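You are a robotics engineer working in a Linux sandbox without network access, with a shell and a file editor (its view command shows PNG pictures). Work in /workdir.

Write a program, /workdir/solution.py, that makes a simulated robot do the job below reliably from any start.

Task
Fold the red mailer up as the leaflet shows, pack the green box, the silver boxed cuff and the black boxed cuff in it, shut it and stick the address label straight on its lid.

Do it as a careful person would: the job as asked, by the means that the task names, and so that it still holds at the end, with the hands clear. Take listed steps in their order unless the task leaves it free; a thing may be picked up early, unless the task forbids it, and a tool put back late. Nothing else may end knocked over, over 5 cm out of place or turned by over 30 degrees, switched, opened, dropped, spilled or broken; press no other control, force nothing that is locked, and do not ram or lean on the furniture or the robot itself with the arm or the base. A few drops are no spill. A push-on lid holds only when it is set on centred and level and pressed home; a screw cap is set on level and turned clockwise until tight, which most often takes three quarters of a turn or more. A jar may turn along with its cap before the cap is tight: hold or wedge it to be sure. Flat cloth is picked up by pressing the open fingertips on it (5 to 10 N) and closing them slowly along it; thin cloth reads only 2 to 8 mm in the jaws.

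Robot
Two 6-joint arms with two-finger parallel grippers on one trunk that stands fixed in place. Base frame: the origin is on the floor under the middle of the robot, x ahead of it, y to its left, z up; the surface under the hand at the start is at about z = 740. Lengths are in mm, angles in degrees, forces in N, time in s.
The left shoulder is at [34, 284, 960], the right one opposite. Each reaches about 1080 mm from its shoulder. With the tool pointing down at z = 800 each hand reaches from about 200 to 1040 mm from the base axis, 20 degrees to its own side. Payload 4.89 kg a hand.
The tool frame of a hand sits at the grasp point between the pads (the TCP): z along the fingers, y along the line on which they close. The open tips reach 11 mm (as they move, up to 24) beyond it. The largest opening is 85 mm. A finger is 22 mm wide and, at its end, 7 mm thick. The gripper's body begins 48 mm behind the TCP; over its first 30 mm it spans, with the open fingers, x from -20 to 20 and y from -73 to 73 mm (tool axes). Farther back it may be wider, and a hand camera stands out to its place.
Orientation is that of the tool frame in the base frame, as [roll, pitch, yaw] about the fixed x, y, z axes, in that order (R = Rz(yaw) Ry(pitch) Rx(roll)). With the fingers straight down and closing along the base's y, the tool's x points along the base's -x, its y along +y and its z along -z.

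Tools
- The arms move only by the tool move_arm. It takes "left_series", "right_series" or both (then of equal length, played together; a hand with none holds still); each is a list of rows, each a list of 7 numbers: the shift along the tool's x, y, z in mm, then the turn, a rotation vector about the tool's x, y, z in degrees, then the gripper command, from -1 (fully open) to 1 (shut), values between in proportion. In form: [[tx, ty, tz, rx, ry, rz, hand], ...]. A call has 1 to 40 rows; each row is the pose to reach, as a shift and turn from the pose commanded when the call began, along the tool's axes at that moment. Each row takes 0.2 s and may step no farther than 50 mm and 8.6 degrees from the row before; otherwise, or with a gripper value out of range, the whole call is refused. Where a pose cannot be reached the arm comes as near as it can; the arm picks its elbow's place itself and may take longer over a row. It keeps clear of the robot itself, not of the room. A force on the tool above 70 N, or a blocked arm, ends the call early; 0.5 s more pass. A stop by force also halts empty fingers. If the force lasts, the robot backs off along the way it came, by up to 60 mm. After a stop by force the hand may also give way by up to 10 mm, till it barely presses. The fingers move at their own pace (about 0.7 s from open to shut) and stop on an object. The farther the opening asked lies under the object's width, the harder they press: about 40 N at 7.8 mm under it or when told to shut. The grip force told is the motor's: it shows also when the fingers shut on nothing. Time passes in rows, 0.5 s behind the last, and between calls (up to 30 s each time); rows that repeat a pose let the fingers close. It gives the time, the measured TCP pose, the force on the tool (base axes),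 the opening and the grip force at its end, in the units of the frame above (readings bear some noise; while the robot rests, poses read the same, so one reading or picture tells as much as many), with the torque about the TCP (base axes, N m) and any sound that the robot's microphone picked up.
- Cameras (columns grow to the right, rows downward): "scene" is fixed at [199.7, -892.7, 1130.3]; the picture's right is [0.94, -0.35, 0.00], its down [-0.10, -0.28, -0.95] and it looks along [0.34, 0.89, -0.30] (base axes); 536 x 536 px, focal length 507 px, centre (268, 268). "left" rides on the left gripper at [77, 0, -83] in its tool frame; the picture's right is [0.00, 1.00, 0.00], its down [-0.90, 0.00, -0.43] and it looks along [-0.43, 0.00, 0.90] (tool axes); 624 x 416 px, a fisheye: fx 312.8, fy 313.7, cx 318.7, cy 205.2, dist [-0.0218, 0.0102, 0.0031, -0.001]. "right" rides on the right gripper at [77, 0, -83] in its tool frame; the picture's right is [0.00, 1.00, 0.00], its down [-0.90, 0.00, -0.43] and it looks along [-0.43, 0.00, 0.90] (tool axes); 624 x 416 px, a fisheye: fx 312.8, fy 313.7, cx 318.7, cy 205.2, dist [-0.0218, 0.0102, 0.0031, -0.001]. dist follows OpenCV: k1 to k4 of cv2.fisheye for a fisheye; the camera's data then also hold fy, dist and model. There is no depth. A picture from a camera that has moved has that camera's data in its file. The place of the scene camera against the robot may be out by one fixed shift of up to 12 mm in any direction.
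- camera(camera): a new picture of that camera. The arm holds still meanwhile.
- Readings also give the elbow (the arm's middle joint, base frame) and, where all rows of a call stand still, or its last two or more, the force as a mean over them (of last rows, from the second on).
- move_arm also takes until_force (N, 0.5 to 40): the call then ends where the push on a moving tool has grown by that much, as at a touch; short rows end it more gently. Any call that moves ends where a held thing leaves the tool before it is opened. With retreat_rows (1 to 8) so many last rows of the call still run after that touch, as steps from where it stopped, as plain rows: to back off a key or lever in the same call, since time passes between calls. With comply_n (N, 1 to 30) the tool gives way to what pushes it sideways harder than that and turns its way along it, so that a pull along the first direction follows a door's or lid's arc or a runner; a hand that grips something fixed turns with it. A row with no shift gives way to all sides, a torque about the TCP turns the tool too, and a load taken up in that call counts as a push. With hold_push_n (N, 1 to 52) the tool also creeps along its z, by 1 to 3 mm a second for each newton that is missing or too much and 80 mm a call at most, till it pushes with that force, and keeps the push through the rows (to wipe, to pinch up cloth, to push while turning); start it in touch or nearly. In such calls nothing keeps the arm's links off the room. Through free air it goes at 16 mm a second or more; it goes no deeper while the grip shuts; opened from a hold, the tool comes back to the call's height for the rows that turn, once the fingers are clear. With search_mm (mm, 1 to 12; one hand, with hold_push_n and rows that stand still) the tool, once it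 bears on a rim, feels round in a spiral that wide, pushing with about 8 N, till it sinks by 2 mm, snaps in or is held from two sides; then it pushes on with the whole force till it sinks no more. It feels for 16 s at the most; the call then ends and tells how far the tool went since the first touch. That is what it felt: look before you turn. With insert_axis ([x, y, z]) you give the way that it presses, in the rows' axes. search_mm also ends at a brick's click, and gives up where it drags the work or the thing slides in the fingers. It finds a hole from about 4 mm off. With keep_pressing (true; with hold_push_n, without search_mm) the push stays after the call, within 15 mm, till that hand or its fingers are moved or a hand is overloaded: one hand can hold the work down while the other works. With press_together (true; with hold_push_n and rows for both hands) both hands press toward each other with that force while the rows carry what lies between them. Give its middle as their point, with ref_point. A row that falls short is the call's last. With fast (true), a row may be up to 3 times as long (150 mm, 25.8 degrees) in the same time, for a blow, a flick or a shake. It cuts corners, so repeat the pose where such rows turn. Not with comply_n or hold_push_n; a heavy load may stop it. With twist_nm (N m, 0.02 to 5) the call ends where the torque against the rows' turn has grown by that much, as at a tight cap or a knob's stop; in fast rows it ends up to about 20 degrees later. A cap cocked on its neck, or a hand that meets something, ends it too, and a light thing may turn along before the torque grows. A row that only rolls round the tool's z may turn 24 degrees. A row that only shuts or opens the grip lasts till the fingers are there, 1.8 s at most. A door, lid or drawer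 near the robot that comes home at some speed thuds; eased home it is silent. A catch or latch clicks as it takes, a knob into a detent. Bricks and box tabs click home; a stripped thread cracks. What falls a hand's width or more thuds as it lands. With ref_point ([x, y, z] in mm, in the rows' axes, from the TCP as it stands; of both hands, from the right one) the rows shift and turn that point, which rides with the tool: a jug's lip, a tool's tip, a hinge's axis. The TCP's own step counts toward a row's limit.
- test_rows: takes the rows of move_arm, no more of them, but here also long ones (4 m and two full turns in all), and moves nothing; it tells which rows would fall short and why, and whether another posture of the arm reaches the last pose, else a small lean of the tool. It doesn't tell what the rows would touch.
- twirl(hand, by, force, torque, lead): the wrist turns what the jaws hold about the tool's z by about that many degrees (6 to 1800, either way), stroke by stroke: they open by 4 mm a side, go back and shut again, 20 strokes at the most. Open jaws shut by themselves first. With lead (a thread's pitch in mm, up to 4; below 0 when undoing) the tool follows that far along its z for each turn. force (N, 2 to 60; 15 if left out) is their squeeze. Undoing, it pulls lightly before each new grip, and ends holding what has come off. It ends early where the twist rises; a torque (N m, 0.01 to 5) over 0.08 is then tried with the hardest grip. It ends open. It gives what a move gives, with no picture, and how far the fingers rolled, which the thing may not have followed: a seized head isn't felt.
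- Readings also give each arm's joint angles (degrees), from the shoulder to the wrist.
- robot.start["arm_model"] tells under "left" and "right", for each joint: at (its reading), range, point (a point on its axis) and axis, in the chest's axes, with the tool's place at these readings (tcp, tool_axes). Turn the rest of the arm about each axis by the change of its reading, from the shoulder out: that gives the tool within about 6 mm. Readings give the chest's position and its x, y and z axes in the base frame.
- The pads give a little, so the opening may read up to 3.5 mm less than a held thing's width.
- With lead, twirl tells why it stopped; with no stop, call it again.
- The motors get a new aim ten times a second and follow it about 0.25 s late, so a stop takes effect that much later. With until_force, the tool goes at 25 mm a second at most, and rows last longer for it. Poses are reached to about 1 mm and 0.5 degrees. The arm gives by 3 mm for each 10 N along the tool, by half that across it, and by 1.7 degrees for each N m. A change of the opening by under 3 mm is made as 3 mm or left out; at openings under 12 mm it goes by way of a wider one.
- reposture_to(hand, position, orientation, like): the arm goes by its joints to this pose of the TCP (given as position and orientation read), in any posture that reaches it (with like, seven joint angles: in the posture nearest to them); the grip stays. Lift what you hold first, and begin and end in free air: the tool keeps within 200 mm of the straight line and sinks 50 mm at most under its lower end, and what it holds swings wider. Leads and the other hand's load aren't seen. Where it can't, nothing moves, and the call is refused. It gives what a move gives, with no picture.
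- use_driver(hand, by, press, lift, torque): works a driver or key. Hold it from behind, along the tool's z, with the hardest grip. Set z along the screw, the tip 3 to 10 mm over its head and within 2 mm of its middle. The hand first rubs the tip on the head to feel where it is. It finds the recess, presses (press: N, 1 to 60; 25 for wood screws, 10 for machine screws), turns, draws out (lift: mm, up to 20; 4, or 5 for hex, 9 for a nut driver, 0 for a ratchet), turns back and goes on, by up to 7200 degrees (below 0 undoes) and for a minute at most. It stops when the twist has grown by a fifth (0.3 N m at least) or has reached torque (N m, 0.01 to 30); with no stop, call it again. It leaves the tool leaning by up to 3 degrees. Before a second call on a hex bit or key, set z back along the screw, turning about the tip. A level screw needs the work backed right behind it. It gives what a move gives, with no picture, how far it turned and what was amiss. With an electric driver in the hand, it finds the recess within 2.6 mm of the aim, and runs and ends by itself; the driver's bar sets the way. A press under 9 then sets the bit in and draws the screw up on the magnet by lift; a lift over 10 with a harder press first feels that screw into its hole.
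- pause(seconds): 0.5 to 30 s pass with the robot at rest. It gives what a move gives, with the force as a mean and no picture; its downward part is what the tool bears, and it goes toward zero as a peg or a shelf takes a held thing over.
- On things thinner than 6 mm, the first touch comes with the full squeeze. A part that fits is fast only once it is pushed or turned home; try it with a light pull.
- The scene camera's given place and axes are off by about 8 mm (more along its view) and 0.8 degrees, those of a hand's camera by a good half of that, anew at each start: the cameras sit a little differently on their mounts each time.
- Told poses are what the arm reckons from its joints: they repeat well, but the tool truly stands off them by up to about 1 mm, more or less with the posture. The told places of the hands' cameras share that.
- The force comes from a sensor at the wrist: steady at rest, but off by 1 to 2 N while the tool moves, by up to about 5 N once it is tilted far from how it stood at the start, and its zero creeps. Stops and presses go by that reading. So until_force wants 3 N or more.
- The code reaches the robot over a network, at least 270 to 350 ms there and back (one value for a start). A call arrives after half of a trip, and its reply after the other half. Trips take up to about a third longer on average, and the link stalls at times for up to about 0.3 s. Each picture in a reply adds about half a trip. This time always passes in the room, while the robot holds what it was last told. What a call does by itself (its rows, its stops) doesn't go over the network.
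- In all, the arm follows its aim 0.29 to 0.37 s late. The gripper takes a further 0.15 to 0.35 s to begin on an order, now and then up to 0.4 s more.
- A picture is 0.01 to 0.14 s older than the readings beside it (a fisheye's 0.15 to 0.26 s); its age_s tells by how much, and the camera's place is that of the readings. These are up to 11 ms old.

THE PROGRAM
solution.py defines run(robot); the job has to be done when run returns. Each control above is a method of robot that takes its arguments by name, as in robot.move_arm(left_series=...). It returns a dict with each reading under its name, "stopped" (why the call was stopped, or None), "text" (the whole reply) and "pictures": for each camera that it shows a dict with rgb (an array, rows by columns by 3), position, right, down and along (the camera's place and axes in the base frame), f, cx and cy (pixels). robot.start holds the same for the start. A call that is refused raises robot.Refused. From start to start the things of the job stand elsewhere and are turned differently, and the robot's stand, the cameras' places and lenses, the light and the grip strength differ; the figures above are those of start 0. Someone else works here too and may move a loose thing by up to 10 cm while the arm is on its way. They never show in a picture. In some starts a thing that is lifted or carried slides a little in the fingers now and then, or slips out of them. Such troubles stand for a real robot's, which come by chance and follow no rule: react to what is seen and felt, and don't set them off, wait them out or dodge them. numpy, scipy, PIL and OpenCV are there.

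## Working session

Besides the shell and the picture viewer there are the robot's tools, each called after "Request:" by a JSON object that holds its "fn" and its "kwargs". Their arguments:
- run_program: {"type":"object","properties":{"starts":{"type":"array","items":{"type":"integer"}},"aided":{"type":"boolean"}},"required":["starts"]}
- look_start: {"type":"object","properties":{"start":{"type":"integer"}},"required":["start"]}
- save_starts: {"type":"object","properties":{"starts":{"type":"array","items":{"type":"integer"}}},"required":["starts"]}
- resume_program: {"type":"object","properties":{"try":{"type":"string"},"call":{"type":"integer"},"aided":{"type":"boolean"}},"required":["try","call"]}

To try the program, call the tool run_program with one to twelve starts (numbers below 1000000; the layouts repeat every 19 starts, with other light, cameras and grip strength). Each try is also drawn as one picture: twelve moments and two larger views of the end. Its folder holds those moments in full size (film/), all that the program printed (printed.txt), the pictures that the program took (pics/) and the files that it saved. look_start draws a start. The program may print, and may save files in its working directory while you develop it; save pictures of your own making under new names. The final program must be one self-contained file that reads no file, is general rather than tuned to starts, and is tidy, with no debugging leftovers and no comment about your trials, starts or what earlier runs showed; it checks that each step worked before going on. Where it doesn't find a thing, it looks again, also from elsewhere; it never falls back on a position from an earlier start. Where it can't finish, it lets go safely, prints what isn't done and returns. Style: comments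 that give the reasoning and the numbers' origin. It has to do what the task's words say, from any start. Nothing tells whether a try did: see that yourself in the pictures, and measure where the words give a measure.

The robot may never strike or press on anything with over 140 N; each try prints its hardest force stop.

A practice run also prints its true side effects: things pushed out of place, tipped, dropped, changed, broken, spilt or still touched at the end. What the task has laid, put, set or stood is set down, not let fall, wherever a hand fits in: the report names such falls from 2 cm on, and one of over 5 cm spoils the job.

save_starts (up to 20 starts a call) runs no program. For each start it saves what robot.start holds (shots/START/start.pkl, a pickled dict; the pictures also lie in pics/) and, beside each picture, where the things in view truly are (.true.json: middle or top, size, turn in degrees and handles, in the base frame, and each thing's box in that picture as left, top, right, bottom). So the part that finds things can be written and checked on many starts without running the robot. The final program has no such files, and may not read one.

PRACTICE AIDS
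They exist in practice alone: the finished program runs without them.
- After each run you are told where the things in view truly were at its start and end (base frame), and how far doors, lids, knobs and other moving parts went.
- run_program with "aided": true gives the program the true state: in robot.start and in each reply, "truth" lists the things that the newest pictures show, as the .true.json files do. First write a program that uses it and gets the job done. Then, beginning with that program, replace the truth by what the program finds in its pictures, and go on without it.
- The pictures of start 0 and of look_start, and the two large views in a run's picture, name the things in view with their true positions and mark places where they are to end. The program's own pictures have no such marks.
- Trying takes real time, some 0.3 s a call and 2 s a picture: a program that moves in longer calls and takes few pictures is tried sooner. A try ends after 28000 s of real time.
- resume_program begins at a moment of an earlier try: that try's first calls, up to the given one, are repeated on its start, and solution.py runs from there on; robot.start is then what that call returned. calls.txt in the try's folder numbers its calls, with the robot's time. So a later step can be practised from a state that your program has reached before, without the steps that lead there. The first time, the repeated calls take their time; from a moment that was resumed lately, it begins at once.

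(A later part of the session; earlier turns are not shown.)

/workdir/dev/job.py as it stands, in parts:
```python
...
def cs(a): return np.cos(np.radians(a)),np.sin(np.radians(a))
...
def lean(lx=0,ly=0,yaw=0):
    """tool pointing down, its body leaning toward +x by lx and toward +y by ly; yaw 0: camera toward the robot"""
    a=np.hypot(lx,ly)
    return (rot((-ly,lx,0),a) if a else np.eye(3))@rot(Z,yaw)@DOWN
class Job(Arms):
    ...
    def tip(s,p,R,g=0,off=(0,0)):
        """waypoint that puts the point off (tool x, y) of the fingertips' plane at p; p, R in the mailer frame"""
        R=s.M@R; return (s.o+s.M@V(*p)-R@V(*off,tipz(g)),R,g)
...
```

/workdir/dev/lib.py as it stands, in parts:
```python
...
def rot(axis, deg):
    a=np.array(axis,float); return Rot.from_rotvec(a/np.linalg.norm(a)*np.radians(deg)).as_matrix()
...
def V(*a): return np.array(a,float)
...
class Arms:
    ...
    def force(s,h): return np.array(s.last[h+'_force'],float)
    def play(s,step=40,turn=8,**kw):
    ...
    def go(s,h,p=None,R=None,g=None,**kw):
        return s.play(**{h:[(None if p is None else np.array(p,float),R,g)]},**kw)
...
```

View /workdir/tmp/a.png

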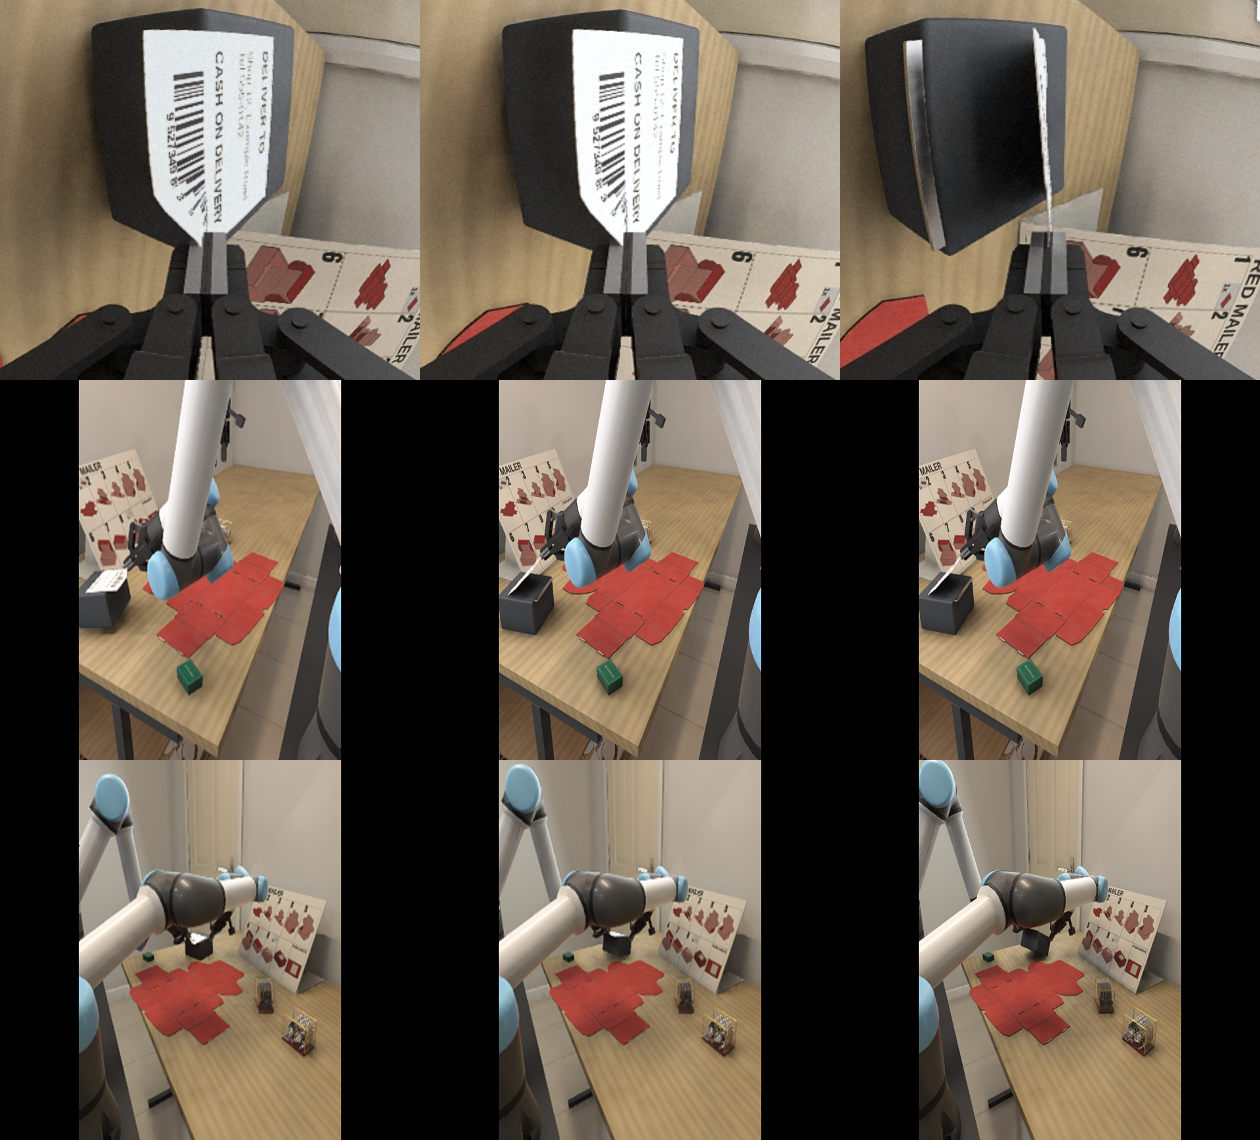

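```bash
cd /workdir; cat > tmp/e.py <<'E'
def run(robot,J=None):
    J=Job(robot); J.cams=('left',); J.only=('l',)
    t=[t for t in robot.start['truth'] if t['name']=='address label'][0]
    J.o=V(*t['centre'][:2],740); J.M=rot(Z,t['yaw']+90); var=VAR[int(t['centre'][0])]; print('variant',var)
    def show(tag):
        T=J.show(tag.lower(),J.cams); t=T.get('address label'); f=T.get('label feeder')
        print(tag,J.M.T@J.force('left'),J.M.T@J.last['left_ft_torque']*100,'L',t['tilt'],'F',(J.M.T@(f['centre']-J.o))[:2].round(),f['tilt'])
        return t['tilt']-f['tilt']>15
    y=-39
    def at(x,z,g=0,b=55,roll=0,dy=0): return J.tip((x,y+dy,z),rot(X,-roll)@lean(-b,0,-90),g)
    J.play(left=[J.tip((-60,0,260),lean(0,0,0),24)]); J.go('left',None,J.M@lean(0,0,-90))
    J.run('left',[at(-80,120,24),at(-65,80,24)]); J.run('left',[at(-35,80,24)],step=10)
    J.run('left',[at(-35,86,16)]); J.run('left',[at(-33,86.5,0),(None,)]); show('Shut')
    if var=='roll': P=[at(-33,86.5+k*.8,roll=5*k) for k in range(1,9)]+[at(-33+k,93+4*k,roll=40) for k in range(1,6)]
    if var=='back':
        P=[at(-16.7-21*cs(90-b)[0],75+21*cs(90-b)[1],0,b) for b in (35,15,-5,-25)]+[at(-8+2*k,94+2*k,0,-25,dy=k) for k in range(1,10)]
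    if var=='up': P=[at(-33+k*.3,86.5+k*3) for k in range(1,16)]
    for k,w in enumerate(P):
        J.run('left',[w],step=3)
        if show(str(k)): break
VAR={727:'roll',692:'back',648:'up'}
E
cat dev/lib.py dev/job.py tmp/e.py > solution.py
```

```text
(no output)
```

Request:
{"fn": "run_program", "kwargs": {"starts": [3,11,15], "aided": true}}

```text
start 3: the program ran to its end; ended at 22 s after 17 calls; force stops 0; side effects: po label is still touched; picture: runs/053_start3/film.png
truly, at the start (base frame, mm): red mailer middle [439.0, 45.0, 741.0], turned -102.0 degrees; green box middle [515.0, 413.0, 751.0], turned -2.0 degrees; red mailer inside top [443.0, 45.0, 743.0], turned -102.0 degrees; boxed cuff middle [692.0, -239.0, 774.0], turned -17.0 degrees; boxed cuff middle [536.0, -299.0, 774.0], turned -179.0 degrees; address label middle [727.0, 339.0, 815.0], turned -86.0 degrees; label feeder middle [760.0, 341.0, 777.0], turned -86.0 degrees; red mailer right lid wing middle [618.0, -127.0, 741.0], turned to 0.0 degrees (shut 90.0, open 0.0); red mailer right back ear middle [513.0, -113.0, 741.0], turned to 0.0 degrees (shut 90.0, open 0.0); red mailer left lid wing middle [672.0, 132.0, 741.0], turned to 0.0 degrees (shut 90.0, open 0.0); red mailer left back ear middle [570.0, 161.0, 741.0], turned to 0.0 degrees (shut 90.0, open 0.0); red mailer lid middle [645.0, 3.0, 741.0], turned to -0.0 degrees (shut 90.0, open 0.0); red mailer left inner wall middle [487.0, 279.0, 741.0], turned to 0.0 degrees (shut 90.0, open 0.0); red mailer right wall top middle [399.0, -146.0, 741.0], turned to 0.0 degrees (shut 90.0, open 0.0); red mailer right outer wall middle [408.0, -104.0, 741.0], turned to -0.0 degrees (shut 90.0,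 open 0.0); red mailer back wall middle [543.0, 24.0, 741.0], turned to -0.0 degrees (shut 90.0, open 0.0)
truly, at the end (base frame, mm): red mailer middle [439.0, 45.0, 741.0], turned -102.0 degrees; green box middle [515.0, 413.0, 751.0], turned -2.0 degrees; red mailer inside top [443.0, 45.0, 743.0], turned -102.0 degrees; boxed cuff middle [692.0, -239.0, 774.0], turned -17.0 degrees; boxed cuff middle [536.0, -299.0, 774.0], turned -179.0 degrees; address label middle [728.0, 335.0, 832.0], turned -86.0 degrees; label feeder middle [760.0, 341.0, 777.0], turned -86.0 degrees; red mailer left lid wing middle [672.0, 132.0, 741.0], turned to 0.0 degrees (shut 90.0, open 0.0); red mailer left back ear middle [570.0, 161.0, 741.0], turned to 0.0 degrees (shut 90.0, open 0.0); red mailer left inner wall middle [487.0, 279.0, 741.0], turned to 0.0 degrees (shut 90.0, open 0.0); red mailer left wall top middle [479.0, 237.0, 741.0], turned to 0.0 degrees (shut 90.0, open 0.0); red mailer left outer wall middle [470.0, 195.0, 741.0], turned to -0.0 degrees (shut 90.0, open 0.0); red mailer right lid wing middle [618.0, -127.0, 741.0], turned to 0.0 degrees (shut 90.0, open 0.0); red mailer right back ear middle [513.0, -113.0, 741.0], turned to 0.0 degrees (shut 90.0, open 0.0); red mailer lid middle [645.0, 3.0, 741.0], turned to -0.0 degrees (shut 90.0, open 0.0); red mailer back wall middle [543.0, 24.0, 741.0], turned to -0.0 degrees (shut 90.0, open 0.0)
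truly, parts that move: red mailer right lid wing turns from 90 (shut) to 0 (open) degrees: 0 at the start, 0 to 0 on the way, 0 at the end; red mailer right back ear turns from 90 (shut) to 0 (open) degrees: 0 at the start, 0 to 0 on the way, 0 at the end; red mailer left lid wing turns from 90 (shut) to 0 (open) degrees: 0 at the start, 0 to 0 on the way, 0 at the end; red mailer left back ear turns from 90 (shut) to 0 (open) degrees: 0 at the start, 0 to 0 on the way, 0 at the end; red mailer lid turns from 90 (shut) to 0 (open) degrees: -0 at the start, -0 to -0 on the way, -0 at the end; red mailer left inner wall turns from 90 (shut) to 0 (open) degrees: 0 at the start, 0 to 0 on the way, 0 at the end; red mailer right wall top turns from 90 (shut) to 0 (open) degrees: 0 at the start, 0 to 0 on the way, 0 at the end; red mailer right outer wall turns from 90 (shut) to 0 (open) degrees: -0 at the start, -0 to -0 on the way, -0 at the end
variant roll
Shut [ 2.1 -0.9 -0.3] [-1.1 13.1 -8. ] L 0 F [33. -0.] 0
0 [3.2 1.  1.6] [  0.1  16.  -11. ] L 0 F [33. -0.] 0
1 [0.9 4.  2.2] [ 12.6  -5.9 -13. ] L 0 F [33. -0.] 0
2 [1.6 8.2 3.8] [ 21.1 -13.5 -22. ] L 0 F [33. -0.] 0
3 [ 2.8 10.7  5.7] [38.6 -6.7  5. ] L 0 F [33. -0.] 0
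4 [3.7 5.6 6.1] [24.2  2.3 11. ] L 32 F [33. -0.] 0

start 11: the program ran to its end; ended at 39 s after 33 calls; force stops 0; side effects: po label is still touched; picture: runs/053_start11/film.png
truly, at the start (base frame, mm): red mailer middle [437.0, -4.0, 741.0], turned -101.0 degrees; green box middle [396.0, 329.0, 751.0], turned 152.0 degrees; red mailer inside top [441.0, -5.0, 743.0], turned -101.0 degrees; boxed cuff middle [596.0, -295.0, 774.0], turned 2.0 degrees; boxed cuff middle [716.0, -250.0, 774.0], turned 167.0 degrees; address label middle [692.0, 261.0, 815.0], turned -74.0 degrees; red mailer right lid wing middle [619.0, -174.0, 741.0], turned to 0.0 degrees (shut 90.0, open 0.0); red mailer right back ear middle [513.0, -162.0, 741.0], turned to 0.0 degrees (shut 90.0, open 0.0); label feeder middle [724.0, 270.0, 777.0], turned -74.0 degrees; red mailer left inner wall middle [482.0, 229.0, 741.0], turned to 0.0 degrees (shut 90.0, open 0.0); red mailer left wall top middle [474.0, 188.0, 741.0], turned to 0.0 degrees (shut 90.0, open 0.0); red mailer left back ear middle [567.0, 113.0, 741.0], turned to 0.0 degrees (shut 90.0, open 0.0); red mailer left outer wall middle [466.0, 146.0, 741.0], turned to -0.0 degrees (shut 90.0, open 0.0); red mailer right outer wall middle [408.0, -155.0, 741.0], turned to -0.0 degrees (shut 90.0, open 0.0); red mailer right wall top middle [400.0, -197.0, 741.0], turned to 0.0 degrees (shut 90.0, open 0.0); red mailer lid middle [644.0, -44.0, 741.0], turned to -0.0 degrees (shut 90.0, open 0.0)
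truly, at the end (base frame, mm): red mailer middle [437.0, -4.0, 741.0], turned -101.0 degrees; green box middle [396.0, 329.0, 751.0], turned 152.0 degrees; red mailer inside top [441.0, -5.0, 743.0], turned -101.0 degrees; boxed cuff middle [596.0, -295.0, 774.0], turned 2.0 degrees; boxed cuff middle [716.0, -250.0, 774.0], turned 167.0 degrees; address label middle [705.0, 275.0, 835.0], turned -74.0 degrees; label feeder middle [724.0, 270.0, 777.0], turned -74.0 degrees; red mailer left lid wing middle [669.0, 85.0, 741.0], turned to 0.0 degrees (shut 90.0, open 0.0); red mailer left back ear middle [567.0, 113.0, 741.0], turned to 0.0 degrees (shut 90.0, open 0.0); red mailer left inner wall middle [482.0, 229.0, 741.0], turned to 0.0 degrees (shut 90.0, open 0.0); red mailer right lid wing middle [619.0, -174.0, 741.0], turned to 0.0 degrees (shut 90.0, open 0.0); red mailer right back ear middle [513.0, -162.0, 741.0], turned to 0.0 degrees (shut 90.0, open 0.0); red mailer left wall top middle [474.0, 188.0, 741.0], turned to 0.0 degrees (shut 90.0, open 0.0); red mailer left outer wall middle [466.0, 146.0, 741.0], turned to -0.0 degrees (shut 90.0, open 0.0); red mailer right outer wall middle [408.0, -155.0, 741.0], turned to -0.0 degrees (shut 90.0, open 0.0); red mailer right wall top middle [400.0, -197.0, 741.0], turned to 0.0 degrees (shut 90.0, open 0.0)
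truly, parts that move: red mailer right lid wing turns from 90 (shut) to 0 (open) degrees: 0 at the start, 0 to 0 on the way, 0 at the end; red mailer right back ear turns from 90 (shut) to 0 (open) degrees: 0 at the start, 0 to 0 on the way, 0 at the end; red mailer left inner wall turns from 90 (shut) to 0 (open) degrees: 0 at the start, 0 to 0 on the way, 0 at the end; red mailer left wall top turns from 90 (shut) to 0 (open) degrees: 0 at the start, 0 to 0 on the way, 0 at the end; red mailer left back ear turns from 90 (shut) to 0 (open) degrees: 0 at the start, 0 to 0 on the way, 0 at the end; red mailer left outer wall turns from 90 (shut) to 0 (open) degrees: -0 at the start, -0 to -0 on the way, -0 at the end; red mailer right outer wall turns from 90 (shut) to 0 (open) degrees: -0 at the start, -0 to -0 on the way, -0 at the end; red mailer right wall top turns from 90 (shut) to 0 (open) degrees: 0 at the start, 0 to 0 on the way, 0 at the end
variant back
Shut [2.6 0.3 1. ] [ 5.1 21.4 -6. ] L 0 F [33. -0.] 0
0 [ 2.8  0.2 -1.7] [ 0.  14.6 -5. ] L 0 F [33. -0.] 0
1 [-1.9  0.2 -1.1] [-0.8 19.   3. ] L 0 F [33. -0.] 0
2 [-1.4 -0.2  0.5] [3.4 1.1 3. ] L 0 F [33. -0.] 0
3 [-2.  -0.4  1.7] [-1.8 -9.9  1. ] L 0 F [33. -0.] 0
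4 [-5.3 -0.3 -0.4] [-7.3  7.3 -3. ] L 0 F [33. -0.] 0
5 [-3.3  0.2 -0.4] [ 8.1 10.2  0. ] L 0 F [33. -0.] 0
6 [-4.5 -1.7 -0.1] [ -6.2  11.1 -10. ] L 1 F [33. -0.] 0
7 [-4.3 -3.4  0.2] [-14.3  15.5   1. ] L 3 F [33. -0.] 0
8 [-0.8 -0.1 -0.7] [ 1.  -7.6 -2. ] L 6 F [33. -0.] 0
9 [-0.6 -0.  -0.3] [ 0.4 -9.5  0. ] L 9 F [33. -0.] 0
10 [-0.6 -0.2 -0.5] [ 3.4 -6.2 -1. ] L 12 F [33. -0.] 0
11 [-0.9 -0.4 -0.4] [ 5.5 -9.9 -3. ] L 14 F [33. -0.] 0
12 [-0.6 -0.2 -0.1] [  2.3 -10.   -1. ] L 17 F [33. -0.] 0

start 15: the program ran to its end; ended at 38 s after 33 calls; force stops 0; side effects: po label is still touched; picture: runs/053_start15/film.png
truly, at the start (base frame, mm): red mailer middle [425.0, 14.0, 741.0], turned -80.0 degrees; green box middle [415.0, 380.0, 751.0], turned -72.0 degrees; red mailer inside top [429.0, 14.0, 743.0], turned -80.0 degrees; boxed cuff middle [688.0, -419.0, 774.0], turned 96.0 degrees; boxed cuff middle [712.0, -228.0, 774.0], turned -120.0 degrees; address label middle [648.0, 276.0, 815.0], turned -69.0 degrees; label feeder middle [679.0, 288.0, 777.0], turned -69.0 degrees; red mailer left lid wing middle [609.0, 181.0, 741.0], turned to 0.0 degrees (shut 90.0, open 0.0); red mailer left back ear middle [503.0, 170.0, 741.0], turned to 0.0 degrees (shut 90.0, open 0.0); red mailer lid middle [632.0, 51.0, 741.0], turned to -0.0 degrees (shut 90.0, open 0.0); red mailer tuck flap middle [732.0, 69.0, 741.0], turned to -0.0 degrees (shut 90.0, open 0.0); red mailer back wall middle [530.0, 33.0, 741.0], turned to -0.0 degrees (shut 90.0, open 0.0); red mailer left outer wall middle [398.0, 164.0, 741.0], turned to -0.0 degrees (shut 90.0, open 0.0); red mailer left wall top middle [390.0, 206.0, 741.0], turned to 0.0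 degrees (shut 90.0, open 0.0); red mailer left inner wall middle [383.0, 248.0, 741.0], turned to 0.0 degrees (shut 90.0, open 0.0); red mailer right inner wall middle [468.0, -221.0, 741.0], turned to 0.0 degrees (shut 90.0, open 0.0)
truly, at the end (base frame, mm): red mailer middle [423.0, 12.0, 742.0], turned -80.0 degrees; green box middle [415.0, 380.0, 751.0], turned -72.0 degrees; red mailer inside top [427.0, 13.0, 743.0], turned -80.0 degrees; boxed cuff middle [688.0, -419.0, 774.0], turned 96.0 degrees; boxed cuff middle [712.0, -228.0, 774.0], turned -120.0 degrees; address label middle [651.0, 274.0, 844.0], turned -68.0 degrees; label feeder middle [655.0, 277.0, 779.0], turned -72.0 degrees; red mailer left lid wing middle [606.0, 180.0, 742.0], turned to -0.1 degrees (shut 90.0, open 0.0); red mailer left back ear middle [501.0, 169.0, 742.0], turned to -0.0 degrees (shut 90.0, open 0.0); red mailer lid middle [630.0, 51.0, 742.0], turned to -0.2 degrees (shut 90.0, open 0.0); red mailer tuck flap middle [729.0, 69.0, 742.0], turned to 0.5 degrees (shut 90.0, open 0.0); red mailer back wall middle [528.0, 32.0, 742.0], turned to 0.1 degrees (shut 90.0, open 0.0); red mailer left outer wall middle [395.0, 163.0, 742.0], turned to 0.0 degrees (shut 90.0, open 0.0); red mailer left wall top middle [388.0, 205.0, 742.0], turned to -0.0 degrees (shut 90.0, open 0.0); red mailer left inner wall middle [380.0, 247.0, 742.0], turned to -0.0 degrees (shut 90.0, open 0.0); red mailer right lid wing middle [654.0, -79.0, 742.0], turned to 0.0 degrees (shut 90.0, open 0.0)
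truly, parts that move: red mailer left lid wing turns from 90 (shut) to 0 (open) degrees: 0 at the start, -0.1 to 0 on the way, -0.1 at the end; red mailer left back ear turns from 90 (shut) to 0 (open) degrees: 0 at the start, 0 to 0 on the way, -0 at the end; red mailer lid turns from 90 (shut) to 0 (open) degrees: -0 at the start, -0.2 to -0 on the way, -0.2 at the end; red mailer tuck flap turns from 90 (shut) to 0 (open) degrees: -0 at the start, -0 to 0.5 on the way, 0.5 at the end; red mailer back wall turns from 90 (shut) to 0 (open) degrees: -0 at the start, -0 to 0.1 on the way, 0.1 at the end; red mailer left outer wall turns from 90 (shut) to 0 (open) degrees: -0 at the start, -0 to -0 on the way, 0 at the end; red mailer left wall top turns from 90 (shut) to 0 (open) degrees: 0 at the start, 0 to 0 on the way, -0 at the end; red mailer left inner wall turns from 90 (shut) to 0 (open) degrees: 0 at the start, 0 to 0 on the way, -0 at the end
variant up
Shut [1.6 0.6 0.7] [ 7.   1.6 -9. ] L 0 F [33.  0.] 0
0 [ 0.6  0.5 -5.7] [ -5.   23.3 -16. ] L 0 F [33.  0.] 0
1 [  2.1   1.2 -11.9] [-13.7  39.6 -12. ] L 1 F [34. -0.] 1
2 [  3.7   0.2 -13.6] [-17.3  38.8  -9. ] L 2 F [34. -0.] 2
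3 [  5.8   1.  -14.7] [-18.   42.3 -14. ] L 3 F [33. -1.] 3
4 [  4.5   1.4 -14.2] [-14.9  42.1  -9. ] L 5 F [33. -1.] 5
5 [  5.5   1.  -14.4] [-18.3  49.9 -16. ] L 7 F [32. -1.] 7
6 [  3.8   0.2 -13.5] [-15.   47.5  -8. ] L 8 F [32. -1.] 8
7 [  4.6   0.9 -14.4] [-20.6  49.7 -17. ] L 10 F [30. -2.] 10
8 [  2.7   0.6 -13.1] [-12.6  50.9   0. ] L 12 F [29. -3.] 12
9 [  4.5   0.7 -14. ] [-16.8  56.8 -11. ] L 13 F [28. -3.] 13
10 [  3.1  -0.5 -14. ] [-15.1  44.4 -10. ] L 15 F [27. -3.] 15
11 [  2.9   1.  -14.1] [-19.7  40.8 -19. ] L 17 F [26. -4.] 17
12 [ 1.3 -0.5 -0.3] [11.1  6.5  2. ] L 32 F [ 7. -2.] 1
```

```bash
cd /workdir; ls; ls dev tmp; wc -l dev/*.py; cat dev/lib.py
```

```text
dev
log.txt
pics
runs
shots
solution.py
start0
tmp
dev:
base0.py
cam.py
job.py
job_old.py
kin.py
lib.py
rep.py
sim.py
tile.py
top.py

tmp:
a.png
b.png
bw.pkl
e.py
ears.pkl
fw.pkl
log.txt
scenes0.png
scenes1.png
t.py
tuck.pkl
wings.pkl
   26 dev/base0.py
   27 dev/cam.py
  218 dev/job.py
  113 dev/job_old.py
   29 dev/kin.py
   71 dev/lib.py
   28 dev/rep.py
  214 dev/sim.py
   11 dev/tile.py
   20 dev/top.py
  757 total
import numpy as np, cv2, pickle, json
from scipy.spatial.transform import Rotation as Rot
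np.set_printoptions(precision=1,suppress=True,linewidth=200)
def rpy(o): return Rot.from_euler('xyz', o, degrees=True).as_matrix()
def rot(axis, deg):
    a=np.array(axis,float); return Rot.from_rotvec(a/np.linalg.norm(a)*np.radians(deg)).as_matrix()
X,Y,Z=np.eye(3)
DOWN=np.diag([-1.,1.,-1.])
def V(*a): return np.array(a,float)
def frame(z,y):
    z=np.array(z,float); z/=np.linalg.norm(z); y=np.array(y,float); y=y-z*(y@z); y/=np.linalg.norm(y)
    return np.column_stack([np.cross(y,z),y,z])
def gcmd(gap): return float(np.clip(1-2*gap/85,-1,1))
def note(*a):
    with open('log.txt','a') as f: print(*a,file=f)
class Arms:
    only=None
    def __init__(s,robot):
        s.r=robot; s.last=robot.start; s.cmd={}; s.gap={}
        for h in ('left','right'):
            s.cmd[h]=s.aim(h); g=s.last[h+'_finger_gap']; s.gap[h]=0 if g<4 else min(85,g)
    def pose(s,h): return np.array(s.last[h+'_position'],float), rpy(s.last[h+'_orientation'])
    def aim(s,h):
        p,R=s.pose(h); F=s.force(h); n=np.linalg.norm(F)
        return (p-R@(V(.15,.15,.3)*(R.T@F)) if n>4 else p),R
    def force(s,h): return np.array(s.last[h+'_force'],float)
    def play(s,step=40,turn=8,**kw):
        W={h:kw.pop(h) for h in ('left','right') if h in kw}
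        n=max(len(w) for w in W.values())
        cur={h:(*s.cmd[h],s.gap[h]) for h in W}; rows={h:[] for h in W}
        for i in range(n):
            nxt={}; m=1
            for h in W:
                w=W[h][min(i,len(W[h])-1)]; w=tuple(w)+(None,)*(3-len(w))
                nxt[h]=tuple(c if v is None else v for c,v in zip(cur[h],w))
                m=max(m,np.ceil(np.linalg.norm(nxt[h][0]-cur[h][0])/step-1e-6),np.ceil(np.degrees(Rot.from_matrix(cur[h][1].T@nxt[h][1]).magnitude())/turn-1e-6))
            for h in W:
                (p0,R0,g0),(p1,R1,g1)=cur[h],nxt[h]; rv=Rot.from_matrix(R0.T@R1).as_rotvec()
                for k in range(1,int(m)+1):
                    rows[h].append((p0+(p1-p0)*k/m,R0@Rot.from_rotvec(rv*k/m).as_matrix(),g0+(g1-g0)*k/m))
            cur=nxt
        N=len(next(iter(rows.values())))
        for a in range(0,N,40):
            args={}
            for h in W:
                p0,R0=s.cmd[h]
                args[h+'_series']=[[*map(float,R0.T@(p-p0)),*map(float,Rot.from_matrix(R0.T@R).as_rotvec(degrees=True)),gcmd(g)] for p,R,g in rows[h][a:a+40]]
            s.last=s.r.move_arm(**args,**kw)
            for h in W: note(f"  t={s.last['time_s']:.1f} {h} n={len(rows[h][a:a+40])} err={s.pose(h)[0]-rows[h][a:a+40][-1][0]} F={s.force(h)} gap={s.last[h+'_finger_gap']:.1f}/{s.last[h+'_finger_force']:.0f} {kw or ''} {s.last['stopped'] or ''} {'CLICK' if 'click' in s.last['text'] else ''}")
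            for h in W:
                p,R,g=rows[h][a:a+40][-1]; s.gap[h]=g
                q,Q=s.aim(h); free=np.linalg.norm(s.force(h))<4
                s.cmd[h]=(q,Q) if s.last['stopped'] or 'hold_push_n' in kw or (free and np.linalg.norm(q-p)>2) else (p,R)
                if free and np.linalg.norm(q-p)>2 and not s.last['stopped']: note('   resync',q-p)
            if s.last['stopped']:
                if 'as much as was asked' not in s.last['stopped']: raise RuntimeError(s.last['stopped'])
                break
        return s.last
    def go(s,h,p=None,R=None,g=None,**kw):
        return s.play(**{h:[(None if p is None else np.array(p,float),R,g)]},**kw)
    def truth(s,cams=('scene',)):
        T={}
        for c in cams:
            for t in s.r.camera(camera=c).get('truth',[]): T[t['name'].replace('red mailer ','')]=t
        return T
    def show(s,tag='',cams=('scene',)):
        T=s.truth(cams); m=T.get('red mailer')
        ab=lambda n:''.join(w[0] for w in n.split())
        for out in (print,note)[not tag[:1].isupper():]: out(tag,s.last['time_s'],'|',m and (m['centre'],m['yaw'],m['tilt']),' '.join(f"{ab(n)}={t['now']:.0f}" for n,t in sorted(T.items()) if 'now' in t and abs(t['now'])>.5 and (not s.only or ab(n) in s.only)),'| F',s.force('left'),s.force('right'))
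        return T
def tipz(gap): return 11-44+np.sqrt(57.5**2-(37-(85.4-gap)/2)**2)
```

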